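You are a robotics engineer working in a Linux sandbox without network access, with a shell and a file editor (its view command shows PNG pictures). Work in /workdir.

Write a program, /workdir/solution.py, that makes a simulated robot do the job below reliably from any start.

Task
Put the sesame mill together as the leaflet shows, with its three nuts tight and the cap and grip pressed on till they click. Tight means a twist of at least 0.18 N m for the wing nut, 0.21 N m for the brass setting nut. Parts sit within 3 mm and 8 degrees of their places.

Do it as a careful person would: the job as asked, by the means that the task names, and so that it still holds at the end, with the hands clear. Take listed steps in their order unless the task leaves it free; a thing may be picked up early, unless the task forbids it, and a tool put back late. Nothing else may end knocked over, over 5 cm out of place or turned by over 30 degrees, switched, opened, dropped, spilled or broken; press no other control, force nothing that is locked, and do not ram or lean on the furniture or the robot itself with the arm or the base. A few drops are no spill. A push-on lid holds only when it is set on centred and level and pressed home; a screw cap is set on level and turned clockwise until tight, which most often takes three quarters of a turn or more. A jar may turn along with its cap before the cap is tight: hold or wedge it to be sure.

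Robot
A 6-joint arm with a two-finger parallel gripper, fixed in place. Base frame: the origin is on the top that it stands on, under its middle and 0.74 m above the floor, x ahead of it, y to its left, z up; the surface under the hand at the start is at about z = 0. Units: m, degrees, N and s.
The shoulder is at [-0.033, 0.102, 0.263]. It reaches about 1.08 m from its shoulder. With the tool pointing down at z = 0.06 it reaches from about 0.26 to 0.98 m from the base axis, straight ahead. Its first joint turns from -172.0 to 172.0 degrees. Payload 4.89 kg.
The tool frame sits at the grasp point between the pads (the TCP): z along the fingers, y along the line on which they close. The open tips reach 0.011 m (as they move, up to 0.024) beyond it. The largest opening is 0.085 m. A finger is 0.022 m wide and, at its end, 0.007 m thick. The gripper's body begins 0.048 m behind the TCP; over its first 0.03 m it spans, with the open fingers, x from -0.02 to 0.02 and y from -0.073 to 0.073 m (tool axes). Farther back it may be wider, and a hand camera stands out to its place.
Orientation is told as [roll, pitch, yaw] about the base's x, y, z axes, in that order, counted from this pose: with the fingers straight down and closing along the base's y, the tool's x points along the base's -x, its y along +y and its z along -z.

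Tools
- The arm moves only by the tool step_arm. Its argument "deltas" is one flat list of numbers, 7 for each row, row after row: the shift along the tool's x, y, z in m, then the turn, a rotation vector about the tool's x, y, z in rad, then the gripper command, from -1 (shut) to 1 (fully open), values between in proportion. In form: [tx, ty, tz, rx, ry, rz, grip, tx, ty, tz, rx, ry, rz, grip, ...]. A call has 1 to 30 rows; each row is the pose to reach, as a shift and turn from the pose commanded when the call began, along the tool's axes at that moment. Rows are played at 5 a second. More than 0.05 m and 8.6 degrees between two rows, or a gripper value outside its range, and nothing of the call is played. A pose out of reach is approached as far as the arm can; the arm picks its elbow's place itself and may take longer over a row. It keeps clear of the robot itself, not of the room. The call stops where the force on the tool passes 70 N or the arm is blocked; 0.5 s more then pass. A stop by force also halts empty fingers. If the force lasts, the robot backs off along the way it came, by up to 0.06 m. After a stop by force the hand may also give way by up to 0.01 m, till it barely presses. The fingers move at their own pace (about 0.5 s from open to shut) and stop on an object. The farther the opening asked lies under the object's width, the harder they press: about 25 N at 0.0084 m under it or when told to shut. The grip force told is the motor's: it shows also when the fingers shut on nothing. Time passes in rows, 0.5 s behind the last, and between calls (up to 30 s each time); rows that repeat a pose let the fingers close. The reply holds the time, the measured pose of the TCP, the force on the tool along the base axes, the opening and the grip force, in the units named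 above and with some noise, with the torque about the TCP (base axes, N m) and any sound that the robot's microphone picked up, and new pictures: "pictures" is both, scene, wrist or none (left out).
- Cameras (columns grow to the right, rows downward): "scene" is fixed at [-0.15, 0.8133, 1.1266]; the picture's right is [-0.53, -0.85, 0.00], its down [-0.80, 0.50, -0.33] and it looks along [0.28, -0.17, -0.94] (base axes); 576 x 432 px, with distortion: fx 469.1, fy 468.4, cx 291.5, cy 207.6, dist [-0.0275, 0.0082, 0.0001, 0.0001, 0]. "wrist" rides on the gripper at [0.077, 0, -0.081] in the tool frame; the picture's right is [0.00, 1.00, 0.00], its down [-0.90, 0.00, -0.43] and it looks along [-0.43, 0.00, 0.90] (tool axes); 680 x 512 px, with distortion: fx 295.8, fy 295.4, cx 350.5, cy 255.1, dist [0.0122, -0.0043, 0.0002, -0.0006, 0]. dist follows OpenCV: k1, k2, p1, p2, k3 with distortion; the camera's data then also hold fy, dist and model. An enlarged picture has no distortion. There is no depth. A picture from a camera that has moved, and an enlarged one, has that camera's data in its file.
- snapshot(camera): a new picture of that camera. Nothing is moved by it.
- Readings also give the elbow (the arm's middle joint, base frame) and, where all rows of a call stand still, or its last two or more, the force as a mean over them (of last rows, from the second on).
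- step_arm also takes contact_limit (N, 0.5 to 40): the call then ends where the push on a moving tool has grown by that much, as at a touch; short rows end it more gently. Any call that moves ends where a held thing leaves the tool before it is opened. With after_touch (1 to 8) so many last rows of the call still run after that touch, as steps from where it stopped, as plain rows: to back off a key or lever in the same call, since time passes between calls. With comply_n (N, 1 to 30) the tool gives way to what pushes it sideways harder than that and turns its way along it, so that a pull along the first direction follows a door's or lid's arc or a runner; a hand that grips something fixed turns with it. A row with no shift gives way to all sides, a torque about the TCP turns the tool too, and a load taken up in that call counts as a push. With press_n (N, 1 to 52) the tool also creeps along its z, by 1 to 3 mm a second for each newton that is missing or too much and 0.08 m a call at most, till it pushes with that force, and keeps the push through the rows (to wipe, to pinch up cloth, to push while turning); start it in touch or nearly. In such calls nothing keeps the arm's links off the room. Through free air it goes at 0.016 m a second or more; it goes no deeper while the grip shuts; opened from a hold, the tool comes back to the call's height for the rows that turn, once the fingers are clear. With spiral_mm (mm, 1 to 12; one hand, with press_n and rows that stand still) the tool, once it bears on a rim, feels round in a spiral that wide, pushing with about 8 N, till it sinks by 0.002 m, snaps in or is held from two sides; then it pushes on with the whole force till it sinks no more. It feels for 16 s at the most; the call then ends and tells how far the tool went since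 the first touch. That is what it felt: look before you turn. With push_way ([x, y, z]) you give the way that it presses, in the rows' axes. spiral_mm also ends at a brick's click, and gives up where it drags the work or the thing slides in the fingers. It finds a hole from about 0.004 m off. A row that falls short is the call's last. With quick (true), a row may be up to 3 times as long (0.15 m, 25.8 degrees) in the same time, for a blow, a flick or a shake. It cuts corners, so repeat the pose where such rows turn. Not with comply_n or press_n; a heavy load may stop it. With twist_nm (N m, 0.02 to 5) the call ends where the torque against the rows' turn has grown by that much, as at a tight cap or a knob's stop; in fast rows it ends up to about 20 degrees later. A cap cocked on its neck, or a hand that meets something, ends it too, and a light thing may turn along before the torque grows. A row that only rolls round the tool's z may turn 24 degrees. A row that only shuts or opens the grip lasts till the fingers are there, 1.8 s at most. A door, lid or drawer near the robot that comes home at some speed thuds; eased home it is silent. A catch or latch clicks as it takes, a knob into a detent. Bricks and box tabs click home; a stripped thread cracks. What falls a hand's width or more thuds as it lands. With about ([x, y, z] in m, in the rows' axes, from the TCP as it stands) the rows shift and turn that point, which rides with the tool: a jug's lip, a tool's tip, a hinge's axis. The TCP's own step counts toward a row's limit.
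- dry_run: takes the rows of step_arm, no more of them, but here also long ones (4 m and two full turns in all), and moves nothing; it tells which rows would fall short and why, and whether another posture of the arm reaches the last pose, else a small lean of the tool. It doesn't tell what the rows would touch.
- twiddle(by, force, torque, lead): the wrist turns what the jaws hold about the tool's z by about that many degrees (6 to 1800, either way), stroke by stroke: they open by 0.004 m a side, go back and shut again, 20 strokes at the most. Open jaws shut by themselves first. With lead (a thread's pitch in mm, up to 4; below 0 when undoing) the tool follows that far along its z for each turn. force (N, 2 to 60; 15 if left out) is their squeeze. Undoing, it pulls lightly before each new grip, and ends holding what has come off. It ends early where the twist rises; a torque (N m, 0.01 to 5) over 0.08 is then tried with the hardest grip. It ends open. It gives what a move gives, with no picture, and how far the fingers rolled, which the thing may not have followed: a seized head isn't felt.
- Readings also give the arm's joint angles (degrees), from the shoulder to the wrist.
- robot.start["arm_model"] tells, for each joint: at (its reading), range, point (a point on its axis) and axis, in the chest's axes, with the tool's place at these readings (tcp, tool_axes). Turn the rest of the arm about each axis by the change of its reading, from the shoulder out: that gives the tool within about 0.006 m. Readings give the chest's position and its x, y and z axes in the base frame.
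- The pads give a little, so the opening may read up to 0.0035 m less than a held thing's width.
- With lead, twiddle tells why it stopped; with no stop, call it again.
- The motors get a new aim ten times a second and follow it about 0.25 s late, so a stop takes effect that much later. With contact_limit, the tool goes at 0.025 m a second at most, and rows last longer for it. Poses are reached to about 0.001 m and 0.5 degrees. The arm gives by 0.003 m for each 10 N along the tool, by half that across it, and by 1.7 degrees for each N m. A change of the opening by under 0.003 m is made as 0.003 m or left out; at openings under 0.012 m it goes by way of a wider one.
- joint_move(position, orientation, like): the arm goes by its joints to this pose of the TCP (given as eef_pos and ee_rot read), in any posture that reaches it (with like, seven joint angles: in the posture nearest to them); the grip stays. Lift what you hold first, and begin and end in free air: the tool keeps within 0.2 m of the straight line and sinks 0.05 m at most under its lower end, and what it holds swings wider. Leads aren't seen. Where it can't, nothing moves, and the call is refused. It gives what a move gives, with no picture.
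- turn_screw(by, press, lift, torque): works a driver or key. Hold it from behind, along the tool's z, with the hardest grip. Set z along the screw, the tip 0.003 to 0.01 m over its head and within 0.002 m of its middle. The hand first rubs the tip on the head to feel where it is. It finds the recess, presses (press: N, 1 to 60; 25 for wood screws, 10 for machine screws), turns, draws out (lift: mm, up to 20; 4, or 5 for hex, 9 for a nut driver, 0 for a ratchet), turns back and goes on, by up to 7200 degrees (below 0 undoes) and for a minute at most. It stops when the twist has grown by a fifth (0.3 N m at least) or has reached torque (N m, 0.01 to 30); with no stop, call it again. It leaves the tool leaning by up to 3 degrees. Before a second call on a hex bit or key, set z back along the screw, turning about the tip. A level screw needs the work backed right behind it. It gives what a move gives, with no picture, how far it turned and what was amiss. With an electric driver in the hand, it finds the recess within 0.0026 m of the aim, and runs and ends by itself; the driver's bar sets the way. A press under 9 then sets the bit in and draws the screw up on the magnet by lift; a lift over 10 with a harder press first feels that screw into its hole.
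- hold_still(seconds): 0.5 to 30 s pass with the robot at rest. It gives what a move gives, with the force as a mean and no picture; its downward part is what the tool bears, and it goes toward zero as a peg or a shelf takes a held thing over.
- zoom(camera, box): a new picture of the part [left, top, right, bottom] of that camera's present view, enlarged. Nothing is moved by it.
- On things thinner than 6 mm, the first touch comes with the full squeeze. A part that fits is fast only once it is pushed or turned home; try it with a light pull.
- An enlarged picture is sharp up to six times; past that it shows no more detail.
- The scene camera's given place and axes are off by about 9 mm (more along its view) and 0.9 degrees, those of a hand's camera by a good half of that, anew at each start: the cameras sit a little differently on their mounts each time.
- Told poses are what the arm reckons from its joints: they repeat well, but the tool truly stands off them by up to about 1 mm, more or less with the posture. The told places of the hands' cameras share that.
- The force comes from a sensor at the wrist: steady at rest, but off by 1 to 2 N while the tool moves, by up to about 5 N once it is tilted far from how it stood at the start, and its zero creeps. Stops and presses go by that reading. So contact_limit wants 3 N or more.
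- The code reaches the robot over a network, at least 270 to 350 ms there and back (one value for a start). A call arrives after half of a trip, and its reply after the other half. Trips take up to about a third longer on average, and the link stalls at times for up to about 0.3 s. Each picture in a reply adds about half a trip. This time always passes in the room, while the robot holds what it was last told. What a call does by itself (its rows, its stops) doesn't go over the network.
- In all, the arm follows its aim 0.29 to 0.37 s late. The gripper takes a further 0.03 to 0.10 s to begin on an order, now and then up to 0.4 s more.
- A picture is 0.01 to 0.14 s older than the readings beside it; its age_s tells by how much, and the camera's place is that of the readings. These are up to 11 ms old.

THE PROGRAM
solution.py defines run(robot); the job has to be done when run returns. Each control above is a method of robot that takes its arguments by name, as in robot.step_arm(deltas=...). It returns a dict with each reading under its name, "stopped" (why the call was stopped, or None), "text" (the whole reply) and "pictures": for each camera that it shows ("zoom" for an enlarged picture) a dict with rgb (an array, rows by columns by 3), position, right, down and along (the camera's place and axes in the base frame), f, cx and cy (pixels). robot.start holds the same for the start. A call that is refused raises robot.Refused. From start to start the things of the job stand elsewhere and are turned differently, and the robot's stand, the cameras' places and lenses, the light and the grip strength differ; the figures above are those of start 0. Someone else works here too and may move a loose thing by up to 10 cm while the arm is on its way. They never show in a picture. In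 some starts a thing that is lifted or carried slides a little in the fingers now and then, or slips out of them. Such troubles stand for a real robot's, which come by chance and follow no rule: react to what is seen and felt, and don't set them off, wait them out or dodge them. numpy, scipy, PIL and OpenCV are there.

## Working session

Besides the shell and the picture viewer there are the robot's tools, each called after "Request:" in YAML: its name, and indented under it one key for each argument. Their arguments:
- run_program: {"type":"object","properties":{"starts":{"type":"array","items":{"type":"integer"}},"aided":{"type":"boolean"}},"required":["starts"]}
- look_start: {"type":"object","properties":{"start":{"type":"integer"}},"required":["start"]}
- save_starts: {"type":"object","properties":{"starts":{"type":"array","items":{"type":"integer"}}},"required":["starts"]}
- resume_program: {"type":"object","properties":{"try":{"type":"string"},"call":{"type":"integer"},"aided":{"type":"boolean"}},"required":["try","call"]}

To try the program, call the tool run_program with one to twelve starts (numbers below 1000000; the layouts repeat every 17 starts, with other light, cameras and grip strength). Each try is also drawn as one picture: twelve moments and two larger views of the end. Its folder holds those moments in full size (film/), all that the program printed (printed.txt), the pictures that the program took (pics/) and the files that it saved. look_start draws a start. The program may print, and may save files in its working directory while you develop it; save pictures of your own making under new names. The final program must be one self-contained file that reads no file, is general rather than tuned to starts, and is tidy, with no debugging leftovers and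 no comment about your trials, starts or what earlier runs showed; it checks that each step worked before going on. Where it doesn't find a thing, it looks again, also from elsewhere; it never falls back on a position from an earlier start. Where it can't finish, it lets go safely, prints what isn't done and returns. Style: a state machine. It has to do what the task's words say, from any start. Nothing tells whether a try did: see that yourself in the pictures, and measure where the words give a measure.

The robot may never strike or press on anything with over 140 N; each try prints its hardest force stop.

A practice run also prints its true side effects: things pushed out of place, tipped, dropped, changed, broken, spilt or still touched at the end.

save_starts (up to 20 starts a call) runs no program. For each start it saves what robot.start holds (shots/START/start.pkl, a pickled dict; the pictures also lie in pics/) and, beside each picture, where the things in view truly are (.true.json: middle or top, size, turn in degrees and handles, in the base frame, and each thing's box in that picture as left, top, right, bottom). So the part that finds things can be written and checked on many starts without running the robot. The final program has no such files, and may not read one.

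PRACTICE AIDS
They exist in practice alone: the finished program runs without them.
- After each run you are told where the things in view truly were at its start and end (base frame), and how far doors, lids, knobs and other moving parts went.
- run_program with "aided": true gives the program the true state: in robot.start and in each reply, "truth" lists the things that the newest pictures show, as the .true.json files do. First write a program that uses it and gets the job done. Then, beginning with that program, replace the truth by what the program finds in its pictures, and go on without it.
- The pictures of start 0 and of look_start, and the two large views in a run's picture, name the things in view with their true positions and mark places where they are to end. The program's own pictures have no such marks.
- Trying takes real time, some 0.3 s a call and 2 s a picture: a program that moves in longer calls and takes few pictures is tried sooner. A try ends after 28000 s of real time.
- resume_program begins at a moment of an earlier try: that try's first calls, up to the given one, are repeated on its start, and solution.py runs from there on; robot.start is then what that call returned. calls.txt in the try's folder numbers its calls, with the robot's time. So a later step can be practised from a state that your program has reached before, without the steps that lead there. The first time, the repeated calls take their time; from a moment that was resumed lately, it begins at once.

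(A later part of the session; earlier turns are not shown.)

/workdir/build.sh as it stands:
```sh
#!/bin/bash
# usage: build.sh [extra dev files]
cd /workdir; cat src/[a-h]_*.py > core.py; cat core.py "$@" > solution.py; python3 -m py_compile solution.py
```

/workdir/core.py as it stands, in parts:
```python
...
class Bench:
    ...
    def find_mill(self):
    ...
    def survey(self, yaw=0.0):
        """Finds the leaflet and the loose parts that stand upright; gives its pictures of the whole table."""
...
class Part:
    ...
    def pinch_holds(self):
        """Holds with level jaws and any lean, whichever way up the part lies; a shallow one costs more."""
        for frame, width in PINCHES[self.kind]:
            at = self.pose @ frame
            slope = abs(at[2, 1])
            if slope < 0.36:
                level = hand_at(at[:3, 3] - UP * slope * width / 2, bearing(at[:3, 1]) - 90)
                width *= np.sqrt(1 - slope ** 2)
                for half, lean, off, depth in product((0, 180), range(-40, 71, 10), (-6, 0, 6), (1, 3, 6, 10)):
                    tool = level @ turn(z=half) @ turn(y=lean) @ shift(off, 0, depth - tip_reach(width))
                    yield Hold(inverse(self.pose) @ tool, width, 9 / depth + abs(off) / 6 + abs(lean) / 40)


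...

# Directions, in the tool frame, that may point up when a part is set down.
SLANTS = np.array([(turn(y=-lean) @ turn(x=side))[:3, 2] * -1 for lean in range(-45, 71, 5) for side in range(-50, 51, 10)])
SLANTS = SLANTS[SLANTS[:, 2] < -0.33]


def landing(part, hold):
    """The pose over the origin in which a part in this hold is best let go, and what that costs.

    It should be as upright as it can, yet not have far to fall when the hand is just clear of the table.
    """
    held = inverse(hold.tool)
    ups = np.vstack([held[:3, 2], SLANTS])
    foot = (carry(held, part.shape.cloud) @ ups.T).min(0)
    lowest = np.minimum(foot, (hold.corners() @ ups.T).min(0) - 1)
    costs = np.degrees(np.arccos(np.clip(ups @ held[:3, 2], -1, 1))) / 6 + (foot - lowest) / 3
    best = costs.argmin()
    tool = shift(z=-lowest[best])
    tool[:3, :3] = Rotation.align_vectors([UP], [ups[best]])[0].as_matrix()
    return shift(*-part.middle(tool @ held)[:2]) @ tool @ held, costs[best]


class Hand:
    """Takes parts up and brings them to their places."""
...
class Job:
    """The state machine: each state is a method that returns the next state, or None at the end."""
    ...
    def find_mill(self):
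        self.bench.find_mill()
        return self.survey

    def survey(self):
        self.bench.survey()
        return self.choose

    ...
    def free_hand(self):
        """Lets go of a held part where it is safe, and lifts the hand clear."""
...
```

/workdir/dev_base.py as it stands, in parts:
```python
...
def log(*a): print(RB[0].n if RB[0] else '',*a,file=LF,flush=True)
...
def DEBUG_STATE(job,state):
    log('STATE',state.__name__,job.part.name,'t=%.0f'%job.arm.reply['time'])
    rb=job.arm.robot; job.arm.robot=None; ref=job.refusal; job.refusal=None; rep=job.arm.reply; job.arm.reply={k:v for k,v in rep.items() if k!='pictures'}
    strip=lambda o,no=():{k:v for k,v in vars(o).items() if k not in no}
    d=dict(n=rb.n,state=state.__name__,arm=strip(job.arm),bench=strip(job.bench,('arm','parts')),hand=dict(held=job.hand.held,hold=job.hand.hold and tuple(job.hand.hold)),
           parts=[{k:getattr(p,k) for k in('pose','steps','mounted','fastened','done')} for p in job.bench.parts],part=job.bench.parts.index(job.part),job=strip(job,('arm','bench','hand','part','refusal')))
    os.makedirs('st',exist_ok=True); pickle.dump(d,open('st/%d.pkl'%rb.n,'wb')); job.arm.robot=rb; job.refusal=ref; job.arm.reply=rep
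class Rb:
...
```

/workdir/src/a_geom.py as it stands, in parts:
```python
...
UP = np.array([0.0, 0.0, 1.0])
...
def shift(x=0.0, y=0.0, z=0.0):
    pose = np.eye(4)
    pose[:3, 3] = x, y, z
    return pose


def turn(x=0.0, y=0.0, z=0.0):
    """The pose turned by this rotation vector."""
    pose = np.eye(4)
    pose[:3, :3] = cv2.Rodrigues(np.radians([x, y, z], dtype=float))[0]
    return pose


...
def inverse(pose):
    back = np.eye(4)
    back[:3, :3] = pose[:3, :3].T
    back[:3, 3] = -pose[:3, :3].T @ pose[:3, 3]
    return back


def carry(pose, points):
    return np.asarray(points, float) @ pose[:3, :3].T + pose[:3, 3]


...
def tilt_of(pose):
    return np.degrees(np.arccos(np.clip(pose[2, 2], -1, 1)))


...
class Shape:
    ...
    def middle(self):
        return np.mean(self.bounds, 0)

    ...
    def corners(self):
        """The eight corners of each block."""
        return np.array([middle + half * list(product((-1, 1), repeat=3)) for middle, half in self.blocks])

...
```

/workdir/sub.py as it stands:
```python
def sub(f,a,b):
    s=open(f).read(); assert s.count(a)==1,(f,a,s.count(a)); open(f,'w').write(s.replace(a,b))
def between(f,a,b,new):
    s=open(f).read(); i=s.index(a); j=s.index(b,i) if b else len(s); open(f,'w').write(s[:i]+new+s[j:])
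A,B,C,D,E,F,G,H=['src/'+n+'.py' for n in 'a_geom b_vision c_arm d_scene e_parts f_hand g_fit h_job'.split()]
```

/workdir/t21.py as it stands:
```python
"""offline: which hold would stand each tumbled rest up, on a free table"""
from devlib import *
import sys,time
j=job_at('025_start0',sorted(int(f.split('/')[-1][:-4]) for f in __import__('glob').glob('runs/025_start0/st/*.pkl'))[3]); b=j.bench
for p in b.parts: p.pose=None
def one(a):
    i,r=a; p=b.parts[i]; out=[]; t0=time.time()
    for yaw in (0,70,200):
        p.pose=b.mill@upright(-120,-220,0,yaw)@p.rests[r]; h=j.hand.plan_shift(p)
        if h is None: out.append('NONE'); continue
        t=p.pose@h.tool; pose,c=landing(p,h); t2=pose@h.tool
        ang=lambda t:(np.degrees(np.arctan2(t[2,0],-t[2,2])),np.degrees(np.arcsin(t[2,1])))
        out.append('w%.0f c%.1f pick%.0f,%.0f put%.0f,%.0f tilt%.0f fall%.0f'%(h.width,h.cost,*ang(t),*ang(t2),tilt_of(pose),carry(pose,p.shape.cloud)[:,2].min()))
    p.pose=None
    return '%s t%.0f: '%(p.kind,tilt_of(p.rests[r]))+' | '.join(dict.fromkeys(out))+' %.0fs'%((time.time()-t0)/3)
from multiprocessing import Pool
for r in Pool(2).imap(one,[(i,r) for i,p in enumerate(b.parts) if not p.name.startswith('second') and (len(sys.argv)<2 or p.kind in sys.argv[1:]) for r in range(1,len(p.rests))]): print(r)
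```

```bash
cd /workdir; python3 - <<'X'
from sub import *
sub(E,'range(-40, 71, 10)','range(-30, 61, 10)')
between(F,'# Directions, in the tool','def landing','''# Directions, in the tool frame, that may point up when a part is set down.
SLANTS = np.array([(turn(y=-lean) @ turn(x=side))[:3, 2] * -1
                   for lean in range(-35, 71, 5) for side in range(-50, 51, 10)])


''')
between(F,'''    ups = np.vstack([held''','''    best = costs''','''    ups = np.vstack([held[:3, 2], SLANTS])
    ups = ups[ups[:, 2] < -0.33]
    foot = (carry(held, part.shape.cloud) @ ups.T).min(0)
    lowest = np.minimum(foot, (hold.corners() @ ups.T).min(0) - 1)
    costs = np.degrees(np.arccos(np.clip(ups @ held[:3, 2], -1, 1))) / 6 + (foot - lowest) / 3 + 2 * ups[:, 2]
''')
X
cat > dev_turn.py <<'E'

_landing=landing
def worst(part,hold):
    held=inverse(hold.tool); ups=SLANTS[SLANTS[:,2]<-.33]
    foot=(carry(held,part.shape.cloud)@ups.T).min(0); lowest=np.minimum(foot,(hold.corners()@ups.T).min(0)-1)
    costs=-np.degrees(np.arccos(np.clip(ups@held[:3,2],-1,1)))/6+(foot-lowest)/8
    best=costs.argmin(); tool=shift(z=-lowest[best]+EXTRA); tool[:3,:3]=Rotation.align_vectors([UP],[ups[best]])[0].as_matrix()
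    return shift(*-part.middle(tool@held)[:2])@tool@held,costs[best]
_shift=Hand.plan_shift
def plan_shift(self,part):
    h=_shift(self,part)
    if h is not None:
        t=part.pose@h.tool; pose,c=landing(part,h); ang=lambda t:(np.degrees(np.arctan2(t[2,0],-t[2,2])),np.degrees(np.arcsin(t[2,1])))
        log('  SHIFT',part.name,'from t%.0f w%.0f c%.1f pick%.0f,%.0f put%.0f,%.0f tilt%.0f fall%.0f'%(tilt_of(part.pose),h.width,h.cost,*ang(t),*ang(pose@h.tool),tilt_of(pose),carry(pose,part.shape.cloud)[:,2].min()))
    return h
Hand.plan_shift=plan_shift
def until(job,state,stop,most):
    for n in range(most):
        if state.__name__ in stop: return n
        DEBUG_STATE(job,state)
        try: state=state()
        except (Setback,job.refusal) as e: log('  SETBACK',e); state=job.recover
        job.part.steps+=1
def run(robot):
    global landing,EXTRA
    RNG=np.random.default_rng(int(abs(robot.start['pictures']['wrist']['f'])*1000))
    job=Job(Rb(robot)); job.find_mill(); job.survey(); b=job.bench
    pool=[p for p in b.parts if not p.name.startswith('second') and p.kind!='collar']
    for part in [pool[i] for i in RNG.permutation(len(pool))[:5]]:
        job.part=part; job.last_seen=None; log('CASE',part.name)
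        if part.pose is None and until(job,job.find,('take',),5) is None: continue
        landing=worst; ok=True
        for rep in range(1 if part.kind in('bush','spacer','wing nut','runner') else RNG.choice([1,2])):
            EXTRA=RNG.uniform(10,45) if part.kind in('drawer','crank') else RNG.uniform(0,8); job.last_seen=part.middle()
            ok=until(job,job.stand_up,('take',),6) is not None
            if not ok or tilt_of(part.pose)>160: break
        landing=_landing
        if not ok: log('RESULT',part.name,'lost while tumbling'); job.free_hand(); continue
        t0=tilt_of(part.pose); n=until(job,job.take,('put','check'),22)
        log('RESULT',part.name,'from t%.0f'%t0,'steps',n)
        until(job,job.recover,('take','check'),4)
E
./build.sh dev_base.py dev_turn.py; OMP_NUM_THREADS=1 python3 t21.py drawer crank runner cap disc| cut -c1-170
```

```text
drawer t90: w34 c0.9 pick0,0 put0,50 tilt40 fall0 | w34 c0.9 pick-0,0 put0,-50 tilt40 fall0 | w34 c0.9 pick0,-0 put-0,-50 tilt40 fall0 1s
drawer t90: w34 c0.9 pick0,0 put0,50 tilt40 fall0 | w34 c0.9 pick-0,0 put-0,50 tilt40 fall0 1s
drawer t180: w52 c1.6 pick-30,0 put70,0 tilt80 fall-0 | w52 c1.6 pick-30,0 put70,-10 tilt80 fall2 4s
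drawer t90: w52 c1.9 pick40,-0 put-50,0 tilt0 fall-0 5s
disc t90: w56 c2.4 pick-20,-0 put65,-0 tilt5 fall2 | w56 c3.0 pick60,0 put-20,-0 tilt10 fall0 | w56 c3.0 pick60,-0 put-20,-0 tilt10 fall0 0s
disc t90: w50 c3.0 pick60,-0 put-20,0 tilt10 fall0 | w50 c2.5 pick40,-0 put-35,0 tilt15 fall-0 | w50 c3.0 pick60,-0 put-20,-0 tilt10 fall0 0s
disc t180: w50 c4.8 pick-30,0 put70,0 tilt80 fall-0 | w56 c4.8 pick-30,0 put70,0 tilt80 fall-0 0s
runner t110: w56 c1.4 pick-20,-0 put65,-0 tilt25 fall0 | w20 c2.4 pick60,-0 put-50,-0 tilt0 fall-0 1s
crank t90: w12 c0.9 pick0,-0 put-5,50 tilt40 fall-0 | w12 c0.9 pick0,0 put5,-50 tilt40 fall-0 | w12 c0.9 pick-0,0 put5,-50 tilt40 fall-0 0s
crank t90: w12 c0.9 pick-0,-0 put5,50 tilt40 fall-0 | w12 c0.9 pick0,0 put5,50 tilt40 fall-0 0s
crank t172: w14 c2.2 pick-30,0 put70,-0 tilt72 fall-0 | w14 c2.2 pick-30,-0 put70,-0 tilt88 fall0 | w14 c2.2 pick-30,-0 put70,0 tilt72 fall-0 0s
cap t90: w16 c3.5 pick-20,-0 put65,-0 tilt5 fall7 | w16 c3.5 pick-20,0 put65,0 tilt5 fall7 0s
cap t180: w16 c3.8 pick-30,0 put65,0 tilt85 fall4 | w16 c3.8 pick-30,0 put65,-0 tilt85 fall4 | w16 c3.8 pick-30,-0 put65,0 tilt85 fall4 1s
```

Request:
run_program:
  starts: [0,1,2,3,4,6,7,8,10,11,12,13]
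  aided: true

```text
start 0: the program ran to its end; ended at 963 s after 2063 calls; force stops 20, the hardest at 472 N; side effects: pressed on mill stand with the arm or base; pressed on long bench with the arm or base; picture: runs/027_start0/film.png
truly, at the start (base frame, m): meal drawer middle [0.305, 0.436, 0.017], turned -73.0 degrees; short brass bush middle [0.075, 0.712, 0.007], turned -86.0 degrees; lower grinding disc middle [0.083, 0.899, 0.006], turned -66.0 degrees; mill runner middle [0.085, 0.807, 0.033], turned -94.0 degrees; mill housing middle [0.401, 0.924, 0.022], turned -124.0 degrees; white spacer middle [0.167, 0.294, 0.006], turned -98.0 degrees; white spacer middle [0.258, 0.212, 0.006], turned -68.0 degrees; steel hopper middle [0.23, 0.732, 0.016], turned -82.0 degrees; mill crank middle [0.362, 0.322, 0.012], turned -82.0 degrees; blue collar middle [0.102, 0.384, 0.004], turned -114.0 degrees; wing nut middle [0.089, 0.445, 0.01], turned -86.0 degrees; wing nut middle [0.297, 0.28, 0.01], turned -89.0 degrees; crank grip middle [0.011, 0.449, 0.018], turned -109.0 degrees; brass setting nut middle [0.137, 0.476, 0.007], turned -53.0 degrees; axle cap middle [0.214, 0.323, 0.008], turned -98.0 degrees; thumb nut middle [0.223, 0.126, 0.009], turned 180.0 degrees
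truly, at the end (base frame, m): meal drawer middle [0.286, 0.437, 0.017], turned -65.0 degrees; short brass bush middle [0.074, 0.713, 0.007], turned -88.0 degrees; lower grinding disc middle [0.074, 0.983, 0.006], turned 16.0 degrees; mill runner middle [0.163, 0.892, 0.033], turned -110.0 degrees; mill housing middle [0.408, 0.922, 0.022], turned -116.0 degrees; white spacer middle [0.167, 0.294, 0.006], turned -98.0 degrees; white spacer middle [0.258, 0.212, 0.006], turned -68.0 degrees; steel hopper middle [0.376, 0.728, 0.016], turned -2.0 degrees; mill crank middle [0.348, 0.304, 0.012], turned -97.0 degrees; blue collar middle [0.102, 0.384, 0.004], turned -114.0 degrees; wing nut middle [0.089, 0.445, 0.01], turned -86.0 degrees; wing nut middle [0.297, 0.28, 0.01], turned -89.0 degrees; crank grip middle [0.011, 0.449, 0.018], turned -109.0 degrees; brass setting nut middle [0.137, 0.476, 0.007], turned -53.0 degrees; axle cap middle [0.214, 0.323, 0.008], turned -98.0 degrees; mill leaflet middle [0.487, 0.432, 0.14], turned -135.0 degrees

start 1: the program ran to its end; ended at 832 s after 736 calls; force stops 6, the hardest at 604 N; side effects: pressed on mill stand with the arm or base; picture: runs/027_start1/film.png
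truly, at the start (base frame, m): meal drawer middle [0.164, 0.486, 0.017], turned -81.0 degrees; short brass bush middle [0.156, 0.704, 0.007], turned -51.0 degrees; lower grinding disc middle [0.073, 0.898, 0.006], turned -54.0 degrees; mill runner middle [0.071, 0.813, 0.033], turned -96.0 degrees; mill housing middle [0.294, 0.941, 0.022], turned -118.0 degrees; white spacer middle [0.097, 0.294, 0.006], turned -129.0 degrees; white spacer middle [0.409, 0.313, 0.006], turned -76.0 degrees; steel hopper middle [0.254, 0.773, 0.016], turned -76.0 degrees; mill crank middle [0.316, 0.311, 0.012], turned -99.0 degrees; blue collar middle [0.218, 0.35, 0.004], turned -63.0 degrees; wing nut middle [0.299, 0.412, 0.01], turned -93.0 degrees; wing nut middle [0.254, 0.405, 0.01], turned -103.0 degrees; crank grip middle [0.096, 0.387, 0.018], turned -112.0 degrees; brass setting nut middle [0.053, 0.574, 0.007], turned -104.0 degrees; axle cap middle [0.078, 0.34, 0.008], turned -117.0 degrees
truly, at the end (base frame, m): meal drawer middle [0.051, 0.471, 0.017], turned -90.0 degrees; short brass bush middle [0.26, 0.77, 0.007], turned -90.0 degrees; lower grinding disc middle [0.073, 0.898, 0.006], turned -54.0 degrees; mill runner middle [0.156, 0.837, 0.033], turned -99.0 degrees; mill housing middle [0.304, 0.957, 0.022], turned -117.0 degrees; white spacer middle [0.097, 0.294, 0.006], turned -129.0 degrees; white spacer middle [0.409, 0.313, 0.006], turned -76.0 degrees; steel hopper middle [0.397, 0.844, 0.03], turned -101.0 degrees; mill crank middle [0.316, 0.311, 0.012], turned -99.0 degrees; blue collar middle [0.218, 0.35, 0.004], turned -63.0 degrees; wing nut middle [0.299, 0.412, 0.01], turned -93.0 degrees; wing nut middle [0.254, 0.405, 0.01], turned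 -103.0 degrees; crank grip middle [0.096, 0.387, 0.018], turned -112.0 degrees; brass setting nut middle [0.053, 0.574, 0.007], turned -104.0 degrees; axle cap middle [0.05, 0.681, 0.008], turned -57.0 degrees; thumb nut middle [0.223, 0.126, 0.009], turned -180.0 degrees

start 2: the program ran to its end; ended at 2400 s after 1196 calls; force stops 0; side effects: none; picture: runs/027_start2/film.png
truly, at the start (base frame, m): meal drawer middle [0.218, 0.453, 0.017], turned -87.0 degrees; short brass bush middle [0.142, 0.675, 0.007], turned -103.0 degrees; lower grinding disc middle [0.085, 0.933, 0.006], turned -67.0 degrees; mill runner middle [0.152, 0.808, 0.033], turned -60.0 degrees; mill housing middle [0.289, 0.926, 0.022], turned -71.0 degrees; white spacer middle [0.194, 0.196, 0.006], turned -107.0 degrees; white spacer middle [0.325, 0.238, 0.006], turned -88.0 degrees; steel hopper middle [0.277, 0.756, 0.016], turned -90.0 degrees; mill crank middle [0.297, 0.331, 0.012], turned -74.0 degrees; blue collar middle [0.072, 0.358, 0.004], turned -103.0 degrees; wing nut middle [0.191, 0.369, 0.01], turned -111.0 degrees; wing nut middle [0.096, 0.408, 0.01], turned -69.0 degrees; crank grip middle [0.145, 0.375, 0.018], turned -77.0 degrees; brass setting nut middle [0.088, 0.484, 0.007], turned -102.0 degrees; axle cap middle [0.229, 0.33, 0.008], turned -99.0 degrees
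truly, at the end (base frame, m): meal drawer middle [0.328, 0.419, 0.048], turned 72.0 degrees; short brass bush middle [0.261, 0.769, 0.007], turned 164.0 degrees; lower grinding disc middle [0.223, 0.328, 0.006], turned -56.0 degrees; mill runner middle [0.152, 0.809, 0.033], turned -60.0 degrees; mill housing middle [0.289, 0.926, 0.022], turned -71.0 degrees; white spacer middle [0.194, 0.196, 0.006], turned -107.0 degrees; white spacer middle [0.325, 0.238, 0.006], turned -88.0 degrees; steel hopper middle [0.051, 0.74, 0.016], turned 22.0 degrees; mill crank middle [0.297, 0.331, 0.012], turned -74.0 degrees; blue collar middle [0.072, 0.358, 0.004], turned -103.0 degrees; wing nut middle [0.191, 0.369, 0.01], turned -111.0 degrees; wing nut middle [0.099, 0.393, 0.01], turned -65.0 degrees; crank grip middle [0.145, 0.375, 0.018], turned -77.0 degrees; brass setting nut middle [0.088, 0.484, 0.007], turned -102.0 degrees; axle cap middle [0.224, 0.329, 0.008], turned -100.0 degrees; mill leaflet middle [0.452, 0.613, 0.133], turned -93.0 degrees

start 3: the program ran to its end; ended at 1494 s after 551 calls; force stops 0; side effects: none; picture: runs/027_start3/film.png
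truly, at the start (base frame, m): meal drawer middle [0.188, 0.466, 0.017], turned -106.0 degrees; short brass bush middle [0.112, 0.704, 0.007], turned -117.0 degrees; lower grinding disc middle [0.033, 0.795, 0.006], turned -130.0 degrees; mill runner middle [0.169, 0.829, 0.033], turned -82.0 degrees; mill housing middle [0.387, 0.895, 0.022], turned -94.0 degrees; white spacer middle [0.211, 0.236, 0.006], turned -81.0 degrees; white spacer middle [0.27, 0.218, 0.006], turned -78.0 degrees; steel hopper middle [0.276, 0.721, 0.016], turned -79.0 degrees; mill crank middle [0.382, 0.384, 0.012], turned -58.0 degrees; blue collar middle [0.215, 0.317, 0.004], turned -66.0 degrees; wing nut middle [0.328, 0.474, 0.01], turned -120.0 degrees; wing nut middle [0.307, 0.401, 0.01], turned -122.0 degrees; crank grip middle [0.05, 0.52, 0.018], turned -96.0 degrees; brass setting nut middle [0.1, 0.572, 0.007], turned -98.0 degrees; axle cap middle [0.264, 0.359, 0.008], turned -121.0 degrees
truly, at the end (base frame, m): meal drawer middle [0.17, 0.44, 0.017], turned -90.0 degrees; short brass bush middle [0.081, 0.74, 0.007], turned 20.0 degrees; lower grinding disc middle [0.056, 0.378, 0.028], turned -122.0 degrees; mill runner middle [0.169, 0.829, 0.033], turned -82.0 degrees; mill housing middle [0.387, 0.895, 0.022], turned -94.0 degrees; white spacer middle [0.211, 0.236, 0.006], turned -81.0 degrees; white spacer middle [0.27, 0.218, 0.006], turned -78.0 degrees; steel hopper middle [0.031, 0.283, 0.016], turned -3.0 degrees; mill crank middle [0.382, 0.384, 0.012], turned -58.0 degrees; blue collar middle [0.215, 0.317, 0.004], turned -66.0 degrees; wing nut middle [0.328, 0.474, 0.01], turned -120.0 degrees; wing nut middle [0.307, 0.401, 0.01], turned -122.0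 degrees; crank grip middle [0.05, 0.52, 0.018], turned -96.0 degrees; brass setting nut middle [0.1, 0.572, 0.007], turned -98.0 degrees; axle cap middle [0.14, 0.349, 0.008], turned 45.0 degrees; thumb nut middle [0.143, 0.126, 0.009], turned -180.0 degrees

start 4: the program crashed; ended at 2163 s after 716 calls; force stops 7, the hardest at 86 N; side effects: mill burr is still touched; mill cap is still touched; picture: runs/027_start4/film.png
truly, at the start (base frame, m): meal drawer middle [0.322, 0.489, 0.017], turned -108.0 degrees; short brass bush middle [0.067, 0.678, 0.007], turned -90.0 degrees; lower grinding disc middle [0.101, 0.906, 0.006], turned -76.0 degrees; mill runner middle [0.138, 0.795, 0.033], turned -73.0 degrees; mill housing middle [0.219, 0.954, 0.022], turned -71.0 degrees; white spacer middle [0.079, 0.22, 0.006], turned -56.0 degrees; white spacer middle [0.394, 0.284, 0.006], turned -96.0 degrees; steel hopper middle [0.277, 0.722, 0.016], turned -88.0 degrees; mill crank middle [0.386, 0.37, 0.012], turned -93.0 degrees; blue collar middle [0.272, 0.319, 0.004], turned -128.0 degrees; wing nut middle [0.331, 0.397, 0.01], turned -118.0 degrees; wing nut middle [0.318, 0.335, 0.01], turned -89.0 degrees; crank grip middle [0.212, 0.425, 0.018], turned -98.0 degrees; brass setting nut middle [0.071, 0.58, 0.007], turned -77.0 degrees; axle cap middle [0.256, 0.384, 0.008], turned -77.0 degrees
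truly, at the end (base frame, m): meal drawer middle [0.322, 0.489, 0.017], turned -108.0 degrees; short brass bush middle [0.067, 0.678, 0.007], turned -90.0 degrees; lower grinding disc middle [0.166, 0.322, 0.028], turned 75.0 degrees; mill runner middle [0.138, 0.795, 0.033], turned -73.0 degrees; mill housing middle [0.219, 0.954, 0.022], turned -71.0 degrees; white spacer middle [0.079, 0.22, 0.006], turned -56.0 degrees; steel hopper middle [0.05, 0.41, 0.016], turned -177.0 degrees; mill crank middle [0.386, 0.37, 0.012], turned -93.0 degrees; blue collar middle [0.272, 0.32, 0.004], turned -128.0 degrees; wing nut middle [0.331, 0.397, 0.01], turned -118.0 degrees; crank grip middle [0.212, 0.425, 0.018], turned -98.0 degrees; brass setting nut middle [0.071, 0.58, 0.007], turned -77.0 degrees; axle cap middle [0.171, 0.321, 0.063], turned -45.0 degrees; thumb nut middle [0.143, 0.126, 0.009], turned 180.0 degrees
Traceback (most recent call last):
  File "solution.py", line 2012, in run
    if not ok: log('RESULT',part.name,'lost while tumbling'); job.free_hand(); continue
                                                              ~~~~~~~~~~~~~^^
  File "solution.py", line 1880, in free_hand
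    hand.set_down(part)
    ~~~~~~~~~~~~~^^^^^^
  File "solution.py", line 1573, in set_down
    self.travel(raised(tool, 25))
    ~~~~~~~~~~~^^^^^^^^^^^^^^^^^^
  File "solution.py", line 1449, in travel
    self.arm.go(*self.way_to(goal), rest=2, **options)
    ~~~~~~~~~~~^^^^^^^^^^^^^^^^^^^^^^^^^^^^^^^^^^^^^^^
  File "solution.py", line 893, in go
    raise Setback('the arm was stopped on its way: ' + str(self.stopped or 'out of reach'))
<run_path>.Setback: the arm was stopped on its way: stopped in row 29: the force on the tool passed its limit at 86 N (the readings are from after the stop); the commanded pose is now the measured one

start 6: the program ran to its end; ended at 1601 s after 634 calls; force stops 0; side effects: none; picture: runs/027_start6/film.png
truly, at the start (base frame, m): meal drawer middle [0.208, 0.484, 0.017], turned -77.0 degrees; short brass bush middle [0.253, 0.755, 0.007], turned -89.0 degrees; lower grinding disc middle [0.111, 0.894, 0.006], turned -81.0 degrees; mill runner middle [0.081, 0.77, 0.033], turned -68.0 degrees; mill housing middle [0.272, 0.919, 0.022], turned -100.0 degrees; white spacer middle [0.343, 0.261, 0.006], turned -60.0 degrees; white spacer middle [0.232, 0.325, 0.006], turned -67.0 degrees; steel hopper middle [0.368, 0.686, 0.016], turned -102.0 degrees; mill crank middle [0.386, 0.419, 0.012], turned -124.0 degrees; blue collar middle [0.061, 0.351, 0.004], turned -61.0 degrees; wing nut middle [0.3, 0.381, 0.01], turned -77.0 degrees; wing nut middle [0.104, 0.296, 0.01], turned -90.0 degrees; crank grip middle [0.112, 0.394, 0.018], turned -110.0 degrees; brass setting nut middle [0.104, 0.51, 0.007], turned -112.0 degrees; axle cap middle [0.21, 0.275, 0.008], turned -118.0 degrees; mill leaflet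 middle [0.547, 0.523, 0.133], turned -92.0 degrees
truly, at the end (base frame, m): meal drawer middle [0.199, 0.439, 0.017], turned -90.0 degrees; short brass bush middle [0.229, 0.769, 0.007], turned -75.0 degrees; lower grinding disc middle [0.057, 0.439, 0.028], turned 76.0 degrees; mill runner middle [0.081, 0.77, 0.033], turned -68.0 degrees; mill housing middle [0.272, 0.919, 0.022], turned -100.0 degrees; white spacer middle [0.343, 0.261, 0.006], turned -60.0 degrees; white spacer middle [0.232, 0.325, 0.006], turned -67.0 degrees; steel hopper middle [0.049, 0.65, 0.016], turned 58.0 degrees; mill crank middle [0.386, 0.419, 0.012], turned -124.0 degrees; blue collar middle [0.061, 0.351, 0.004], turned -61.0 degrees; wing nut middle [0.3, 0.381, 0.01], turned -77.0 degrees; wing nut middle [0.104, 0.295, 0.01], turned -92.0 degrees; crank grip middle [0.112, 0.394, 0.018], turned -110.0 degrees; brass setting nut middle [0.104, 0.51, 0.007], turned -112.0 degrees; axle cap middle [0.168, 0.83, 0.008], turned -45.0 degrees; thumb nut middle [0.223, 0.126, 0.009], turned 180.0 degrees

start 7: the program ran to its end; ended at 1512 s after 554 calls; force stops 4, the hardest at 456 N; side effects: pressed on mill stand with the arm or base; pressed on long bench with the arm or base; picture: runs/027_start7/film.png
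truly, at the start (base frame, m): meal drawer middle [0.253, 0.438, 0.017], turned -85.0 degrees; short brass bush middle [0.111, 0.643, 0.007], turned -86.0 degrees; lower grinding disc middle [0.187, 0.91, 0.006], turned -94.0 degrees; mill runner middle [0.102, 0.816, 0.033], turned -76.0 degrees; mill housing middle [0.338, 0.942, 0.022], turned -66.0 degrees; white spacer middle [0.125, 0.372, 0.006], turned -52.0 degrees; white spacer middle [0.374, 0.37, 0.006], turned -94.0 degrees; steel hopper middle [0.262, 0.767, 0.016], turned -87.0 degrees; mill crank middle [0.354, 0.456, 0.012], turned -97.0 degrees; blue collar middle [0.25, 0.291, 0.004], turned -79.0 degrees; wing nut middle [0.234, 0.353, 0.01], turned -109.0 degrees; wing nut middle [0.074, 0.353, 0.01], turned -60.0 degrees; crank grip middle [0.086, 0.419, 0.018], turned -73.0 degrees; brass setting nut middle [0.147, 0.484, 0.007], turned -115.0 degrees; axle cap middle [0.039, 0.411, 0.008], turned -74.0 degrees
truly, at the end (base frame, m): meal drawer middle [0.24, 0.474, 0.043], turned 179.0 degrees; short brass bush middle [0.26, 0.83, 0.007], turned -76.0 degrees; lower grinding disc middle [0.056, 0.531, 0.028], turned -89.0 degrees; mill runner middle [0.148, 0.872, 0.033], turned -76.0 degrees; mill housing middle [0.338, 0.942, 0.022], turned -66.0 degrees; white spacer middle [0.125, 0.372, 0.006], turned -52.0 degrees; white spacer middle [0.377, 0.375, 0.006], turned -96.0 degrees; steel hopper middle [0.185, 0.723, 0.016], turned 134.0 degrees; mill crank middle [0.354, 0.459, 0.012], turned -87.0 degrees; blue collar middle [0.25, 0.291, 0.004], turned -79.0 degrees; wing nut middle [0.234, 0.353, 0.01], turned -109.0 degrees; wing nut middle [0.074, 0.353, 0.01], turned -60.0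 degrees; crank grip middle [0.086, 0.419, 0.018], turned -73.0 degrees; brass setting nut middle [0.147, 0.484, 0.007], turned -115.0 degrees; axle cap middle [0.05, 0.709, 0.008], turned -135.0 degrees

start 8: the program ran to its end; ended at 821 s after 1381 calls; force stops 7, the hardest at 348 N; side effects: mill leaflet is still touched; pressed on mill stand with the arm or base; pressed on long bench with the arm or base; picture: runs/027_start8/film.png
truly, at the start (base frame, m): meal drawer middle [0.57, 0.114, 0.017], turned -120.0 degrees; short brass bush middle [0.6, 0.432, 0.007], turned -151.0 degrees; lower grinding disc middle [0.714, 0.589, 0.006], turned -149.0 degrees; mill runner middle [0.619, 0.51, 0.033], turned -148.0 degrees; mill housing middle [0.859, 0.486, 0.022], turned -108.0 degrees; white spacer middle [0.373, 0.022, 0.006], turned -102.0 degrees; white spacer middle [0.407, -0.055, 0.006], turned -97.0 degrees; steel hopper middle [0.688, 0.33, 0.016], turned -121.0 degrees; mill crank middle [0.449, 0.012, 0.012], turned -118.0 degrees; blue collar middle [0.342, 0.057, 0.004], turned -129.0 degrees; wing nut middle [0.449, 0.159, 0.01], turned -152.0 degrees; wing nut middle [0.431, 0.097, 0.01], turned -166.0 degrees; crank grip middle [0.338, 0.241, 0.018], turned -121.0 degrees; brass setting nut middle [0.489, 0.24, 0.007], turned -167.0 degrees; axle cap middle [0.381, 0.076, 0.008], turned -121.0 degrees
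truly, at the end (base frame, m): meal drawer middle [0.57, 0.114, 0.017], turned -120.0 degrees; short brass bush middle [0.6, 0.432, 0.007], turned -151.0 degrees; lower grinding disc middle [0.72, 0.647, 0.006], turned -114.0 degrees; mill runner middle [0.76, 0.559, 0.033], turned -82.0 degrees; mill housing middle [0.857, 0.49, 0.022], turned -108.0 degrees; white spacer middle [0.373, 0.022, 0.006], turned -102.0 degrees; white spacer middle [0.407, -0.055, 0.006], turned -97.0 degrees; steel hopper middle [0.697, 0.267, 0.043], turned -79.0 degrees; mill crank middle [0.449, 0.012, 0.012], turned -118.0 degrees; blue collar middle [0.342, 0.057, 0.004], turned -129.0 degrees; wing nut middle [0.449, 0.159, 0.01], turned -152.0 degrees; wing nut middle [0.431, 0.097, 0.01], turned -166.0 degrees; crank grip middle [0.338, 0.241, 0.018], turned -121.0 degrees; brass setting nut middle [0.489, 0.24, 0.007], turned -167.0 degrees; axle cap middle [0.381, 0.076, 0.008], turned -121.0 degrees; mill leaflet middle [0.733, -0.058, 0.133], turned -148.0 degrees

start 10: the program ran to its end; ended at 588 s after 892 calls; force stops 10, the hardest at 467 N; side effects: pressed on mill stand with the arm or base; pressed on long bench with the arm or base; picture: runs/027_start10/film.png
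truly, at the start (base frame, m): meal drawer middle [0.26, 0.48, 0.017], turned -126.0 degrees; short brass bush middle [0.187, 0.674, 0.007], turned -58.0 degrees; lower grinding disc middle [0.154, 0.909, 0.006], turned -71.0 degrees; mill runner middle [0.057, 0.783, 0.033], turned -79.0 degrees; mill housing middle [0.359, 0.93, 0.022], turned -98.0 degrees; white spacer middle [0.147, 0.228, 0.006], turned -113.0 degrees; white spacer middle [0.362, 0.236, 0.006], turned -128.0 degrees; steel hopper middle [0.364, 0.649, 0.016], turned -59.0 degrees; mill crank middle [0.352, 0.311, 0.012], turned -91.0 degrees; blue collar middle [0.168, 0.386, 0.004], turned -55.0 degrees; wing nut middle [0.302, 0.344, 0.01], turned -116.0 degrees; wing nut middle [0.186, 0.307, 0.01], turned -83.0 degrees; crank grip middle [0.102, 0.355, 0.018], turned -85.0 degrees; brass setting nut middle [0.153, 0.511, 0.007], turned -69.0 degrees; axle cap middle [0.033, 0.422, 0.008], turned -82.0 degrees; mill leaflet middle [0.55, 0.641, 0.133], turned -88.0 degrees
truly, at the end (base frame, m): meal drawer middle [0.26, 0.48, 0.017], turned -126.0 degrees; short brass bush middle [0.187, 0.674, 0.007], turned -58.0 degrees; lower grinding disc middle [0.154, 0.909, 0.006], turned -71.0 degrees; mill runner middle [0.109, 0.834, 0.033], turned -83.0 degrees; mill housing middle [0.36, 0.937, 0.022], turned -102.0 degrees; white spacer middle [0.147, 0.228, 0.006], turned -113.0 degrees; white spacer middle [0.362, 0.236, 0.006], turned -128.0 degrees; steel hopper middle [0.415, 0.839, 0.016], turned 26.0 degrees; mill crank middle [0.352, 0.311, 0.012], turned -91.0 degrees; wing nut middle [0.302, 0.344, 0.01], turned -116.0 degrees; wing nut middle [0.186, 0.307, 0.01], turned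 -83.0 degrees; brass setting nut middle [0.153, 0.511, 0.007], turned -69.0 degrees; axle cap middle [0.033, 0.422, 0.008], turned -82.0 degrees; mill leaflet middle [0.604, 0.601, 0.133], turned -90.0 degrees

start 11: the program ran to its end; ended at 697 s after 1118 calls; force stops 3, the hardest at 473 N; side effects: pressed on mill stand with the arm or base; picture: runs/027_start11/film.png
truly, at the start (base frame, m): meal drawer middle [0.26, 0.453, 0.017], turned -94.0 degrees; short brass bush middle [0.174, 0.787, 0.007], turned -81.0 degrees; lower grinding disc middle [0.064, 0.907, 0.006], turned -117.0 degrees; mill runner middle [0.061, 0.798, 0.033], turned -111.0 degrees; mill housing middle [0.188, 0.922, 0.022], turned -97.0 degrees; white spacer middle [0.207, 0.308, 0.006], turned -80.0 degrees; white spacer middle [0.405, 0.277, 0.006], turned -64.0 degrees; steel hopper middle [0.28, 0.736, 0.016], turned -123.0 degrees; mill crank middle [0.358, 0.44, 0.012], turned -96.0 degrees; blue collar middle [0.016, 0.372, 0.004], turned -105.0 degrees; wing nut middle [0.255, 0.337, 0.01], turned -120.0 degrees; wing nut middle [0.297, 0.375, 0.01], turned -100.0 degrees; crank grip middle [0.184, 0.387, 0.018], turned -105.0 degrees; brass setting nut middle [0.175, 0.524, 0.007], turned -107.0 degrees; axle cap middle [0.102, 0.384, 0.008], turned -60.0 degrees
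truly, at the end (base frame, m): meal drawer middle [0.297, 0.839, 0.026], turned -123.0 degrees; short brass bush middle [0.174, 0.787, 0.007], turned -81.0 degrees; lower grinding disc middle [0.064, 0.907, 0.006], turned -117.0 degrees; mill runner middle [0.06, 0.784, 0.033], turned -111.0 degrees; mill housing middle [0.186, 0.918, 0.022], turned -97.0 degrees; white spacer middle [0.207, 0.308, 0.006], turned -80.0 degrees; white spacer middle [0.405, 0.277, 0.006], turned -64.0 degrees; steel hopper middle [0.315, 0.747, 0.016], turned 41.0 degrees; mill crank middle [0.358, 0.44, 0.012], turned -96.0 degrees; blue collar middle [0.016, 0.372, 0.004], turned -105.0 degrees; wing nut middle [0.255, 0.337, 0.01], turned -120.0 degrees; wing nut middle [0.297, 0.375, 0.01], turned -100.0 degrees; crank grip middle [0.184, 0.387, 0.018], turned -105.0 degrees; brass setting nut middle [0.175, 0.524, 0.007], turned -107.0 degrees; axle cap middle [0.102, 0.384, 0.008], turned -60.0 degrees; mill leaflet middle [0.527, 0.713, 0.133], turned -93.0 degrees

start 12: the program ran to its end; ended at 2147 s after 654 calls; force stops 5, the hardest at 586 N; side effects: pressed on mill stand with the arm or base; picture: runs/027_start12/film.png
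truly, at the start (base frame, m): meal drawer middle [0.33, 0.43, 0.017], turned -103.0 degrees; short brass bush middle [0.139, 0.73, 0.007], turned -87.0 degrees; lower grinding disc middle [0.077, 0.929, 0.006], turned -81.0 degrees; mill runner middle [0.074, 0.731, 0.033], turned -71.0 degrees; mill housing middle [0.216, 0.911, 0.022], turned -109.0 degrees; white spacer middle [0.156, 0.214, 0.006], turned -52.0 degrees; white spacer middle [0.247, 0.21, 0.006], turned -56.0 degrees; steel hopper middle [0.238, 0.721, 0.016], turned -70.0 degrees; mill crank middle [0.348, 0.309, 0.012], turned -83.0 degrees; blue collar middle [0.088, 0.386, 0.004], turned -66.0 degrees; wing nut middle [0.196, 0.45, 0.01], turned -124.0 degrees; wing nut middle [0.104, 0.315, 0.01], turned -90.0 degrees; crank grip middle [0.232, 0.358, 0.018], turned -75.0 degrees; brass setting nut middle [0.109, 0.482, 0.007], turned -113.0 degrees; axle cap middle [0.024, 0.342, 0.008], turned -76.0 degrees
truly, at the end (base frame, m): meal drawer middle [0.286, 0.476, 0.044], turned -179.0 degrees; short brass bush middle [0.261, 0.769, 0.007], turned -17.0 degrees; lower grinding disc middle [0.077, 0.93, 0.006], turned -81.0 degrees; mill runner middle [0.104, 0.835, 0.033], turned -53.0 degrees; mill housing middle [0.221, 0.917, 0.022], turned -106.0 degrees; steel hopper middle [0.34, 0.743, 0.016], turned -10.0 degrees; mill crank middle [0.348, 0.309, 0.012], turned -83.0 degrees; blue collar middle [0.088, 0.386, 0.004], turned -66.0 degrees; wing nut middle [0.19, 0.435, 0.007], turned -67.0 degrees; wing nut middle [0.104, 0.315, 0.01], turned -90.0 degrees; brass setting nut middle [0.109, 0.482, 0.007], turned -113.0 degrees; axle cap middle [0.051, 0.56, 0.008], turned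 -149.0 degrees; mill leaflet middle [0.511, 0.701, 0.133], turned -90.0 degrees

start 13: the program ran to its end; ended at 1600 s after 619 calls; force stops 0; side effects: none; picture: runs/027_start13/film.png
truly, at the start (base frame, m): meal drawer middle [0.235, 0.476, 0.017], turned -108.0 degrees; short brass bush middle [0.109, 0.667, 0.007], turned -95.0 degrees; lower grinding disc middle [0.053, 0.873, 0.006], turned -123.0 degrees; mill runner middle [0.174, 0.825, 0.033], turned -73.0 degrees; mill housing middle [0.197, 0.965, 0.022], turned -91.0 degrees; white spacer middle [0.13, 0.254, 0.006], turned -80.0 degrees; white spacer middle [0.272, 0.261, 0.006], turned -72.0 degrees; steel hopper middle [0.302, 0.795, 0.016], turned -75.0 degrees; mill crank middle [0.331, 0.351, 0.012], turned -55.0 degrees; blue collar middle [0.205, 0.332, 0.004], turned -95.0 degrees; wing nut middle [0.253, 0.391, 0.01], turned -108.0 degrees; wing nut middle [0.253, 0.323, 0.01], turned -82.0 degrees; crank grip middle [0.112, 0.446, 0.018], turned -68.0 degrees; brass setting nut middle [0.136, 0.504, 0.007], turned -86.0 degrees; axle cap middle [0.116, 0.321, 0.008], turned -61.0 degrees; thumb nut middle [0.223, 0.126, 0.009], turned 180.0 degrees
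truly, at the end (base frame, m):
```

```bash
cd /workdir; for r in runs/027_start{0,1,7,8,10,11,12,4}; do echo == $r; n=$(grep -n "passed its limit\|blocked" $r/log.txt | head -1 | cut -d: -f1); sed -n "$((n-4)),$((n+1))p" $r/log.txt | cut -c1-190; done
```

```text
== runs/027_start0
56 STATE stand_up hopper t=104
57   SHIFT hopper from t0 w3 c0.0 pick0,-45 put55,50 tilt106 fall8
69 STATE find hopper t=151
70     > step_arm stops so far: 1, the hardest at 472 N
70     > step_arm stopped in row 4: the force on the tool passed its limit at 472 N (the readings are from after the stop); the commanded pose is now the measured one
70   SETBACK the arm was stopped on its way: stopped in row 4: the force on the tool passed its limit at 472 N (the readings are from after the stop); the commanded pose is now the measured 
== runs/027_start1
36 STATE stand_up hopper t=65
37   SHIFT hopper from t0 w3 c0.0 pick0,-45 put55,50 tilt106 fall8
49 STATE find hopper t=112
50     > step_arm stops so far: 1, the hardest at 262 N
50     > step_arm stopped in row 3: the force on the tool passed its limit at 262 N (the readings are from after the stop); the commanded pose is now the measured one
50   SETBACK the arm was stopped on its way: stopped in row 3: the force on the tool passed its limit at 262 N (the readings are from after the stop); the commanded pose is now the measured 
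== runs/027_start7
36 STATE stand_up hopper t=65
37   SHIFT hopper from t0 w3 c0.0 pick0,-45 put55,50 tilt106 fall8
49 STATE find hopper t=113
50     > step_arm stops so far: 1, the hardest at 410 N
50     > step_arm stopped in row 1: the force on the tool passed its limit at 410 N (the readings are from after the stop); the commanded pose is now the measured one
50   SETBACK the arm was stopped on its way: stopped in row 1: the force on the tool passed its limit at 410 N (the readings are from after the stop); the commanded pose is now the measured 
== runs/027_start8
36 STATE stand_up hopper t=68
37   SHIFT hopper from t0 w3 c0.0 pick0,-45 put55,50 tilt106 fall8
49 STATE find hopper t=117
50     > step_arm stops so far: 1, the hardest at 200 N
50     > step_arm stopped in row 1: the force on the tool passed its limit at 200 N (the readings are from after the stop); the commanded pose is now the measured one
50   SETBACK the arm was stopped on its way: stopped in row 1: the force on the tool passed its limit at 200 N (the readings are from after the stop); the commanded pose is now the measured 
== runs/027_start10
36 STATE stand_up hopper t=66
37   SHIFT hopper from t0 w3 c0.0 pick-0,-45 put55,50 tilt106 fall8
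49 STATE find hopper t=113
50     > step_arm stops so far: 1, the hardest at 467 N
50     > step_arm stopped in row 4: the force on the tool passed its limit at 467 N (the readings are from after the stop); the commanded pose is now the measured one
50   SETBACK the arm was stopped on its way: stopped in row 4: the force on the tool passed its limit at 467 N (the readings are from after the stop); the commanded pose is now the measured 
== runs/027_start11
49 STATE find hopper t=114
50     > step_arm the forearm leant on something, up to 152 N
50     > step_arm hardest press of base, trunk or arm so far: 135 N
50     > step_arm stops so far: 1, the hardest at 473 N
50     > step_arm stopped in row 1: the force on the tool passed its limit at 473 N (the readings are from after the stop); the commanded pose is now the measured one
50   SETBACK the arm was stopped on its way: stopped in row 1: the force on the tool passed its limit at 473 N (the readings are from after the stop); the commanded pose is now the measured 
== runs/027_start12
37   SHIFT hopper from t0 w3 c0.0 pick0,-45 put55,50 tilt106 fall8
49 STATE find hopper t=117
50     > step_arm the forearm leant on something, up to 54 N
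50     > step_arm stops so far: 1, the hardest at 242 N
50     > step_arm stopped in row 1: the force on the tool passed its limit at 242 N (the readings are from after the stop); the commanded pose is now the measured one
50   SETBACK the arm was stopped on its way: stopped in row 1: the force on the tool passed its limit at 242 N (the readings are from after the stop); the commanded pose is now the measured 
== runs/027_start4
684 CASE axle cap
684 STATE stand_up axle cap t=2095
685   SHIFT axle cap from t0 w16 c0.0 pick0,0 put70,0 tilt70 fall12
692     > step_arm stops so far: 1, the hardest at 77 N
692     > step_arm stopped in row 27: the force on the tool passed its limit at 77 N (the readings are from after the stop); the commanded pose is now the measured one
692   SETBACK the arm was stopped on its way: stopped in row 27: the force on the tool passed its limit at 77 N (the readings are from after the stop); the commanded pose is now the measured
```

```bash
cd /workdir; grep -h "RESULT" runs/027_*/log.txt | cut -d' ' -f3- | sort | tr '\n' ';'; echo; cat > jt.py <<'E'
import sys,re
L=open(sys.argv[1]+'/replies.txt').read().split('\n'); a,b=int(sys.argv[2]),int(sys.argv[3])
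for i in range(0,len(L)-1,2):
    n=int(L[i].split()[0])
    if a<=n<=b:
        f=L[i+1].strip().split(' | '); keep=[x for x in f if x.split(':')[0] in('eef_pos','ee_rot','joint angles','finger_gap') or x.split(':')[0] not in ('time','contact_force','torque','gripper_force','elbow','chest position','chest axes','mean force')]
        print(L[i][:60],'|',' '.join(x.split(': ',1)[-1] if x.split(':')[0] in('eef_pos','ee_rot','joint angles','finger_gap') else x[:170] for x in keep))
E
```

```text
axle cap from t0 steps 1;axle cap from t0 steps 1;axle cap from t0 steps None;axle cap from t90 steps 13;axle cap from t90 steps 4;axle cap from t90 steps 7;axle cap from t90 steps 8;axle cap lost while tumbling;axle cap lost while tumbling;axle cap lost while tumbling;axle cap lost while tumbling;axle cap lost while tumbling;brass bush from t0 steps 1;brass bush from t0 steps 1;brass bush from t90 steps 12;brass bush from t90 steps 4;brass bush from t90 steps 4;brass bush from t90 steps 4;brass bush from t93 steps 4;brass bush lost while tumbling;brass bush lost while tumbling;brass bush lost while tumbling;brass bush lost while tumbling;drawer from t0 steps 1;drawer from t0 steps 1;drawer from t90 steps 12;drawer from t90 steps 4;drawer from t90 steps 7;drawer from t90 steps 7;drawer from t90 steps None;drawer lost while tumbling;drawer lost while tumbling;drawer lost while tumbling;drawer lost while tumbling;hopper from t0 steps 1;hopper from t0 steps 1;hopper from t0 steps 1;hopper from t0 steps None;hopper lost while tumbling;hopper lost while tumbling;hopper lost while tumbling;hopper lost while tumbling;hopper lost while tumbling;hopper lost while tumbling;hopper lost while tumbling;hopper lost while tumbling;lower disc from t180 steps None;lower disc from t180 steps None;lower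 disc from t180 steps None;lower disc from t180 steps None;lower disc from t180 steps None;lower disc from t180 steps None;lower disc lost while tumbling;lower disc lost while tumbling;lower disc lost while tumbling;lower disc lost while tumbling;lower disc lost while tumbling;lower disc lost while tumbling;
```

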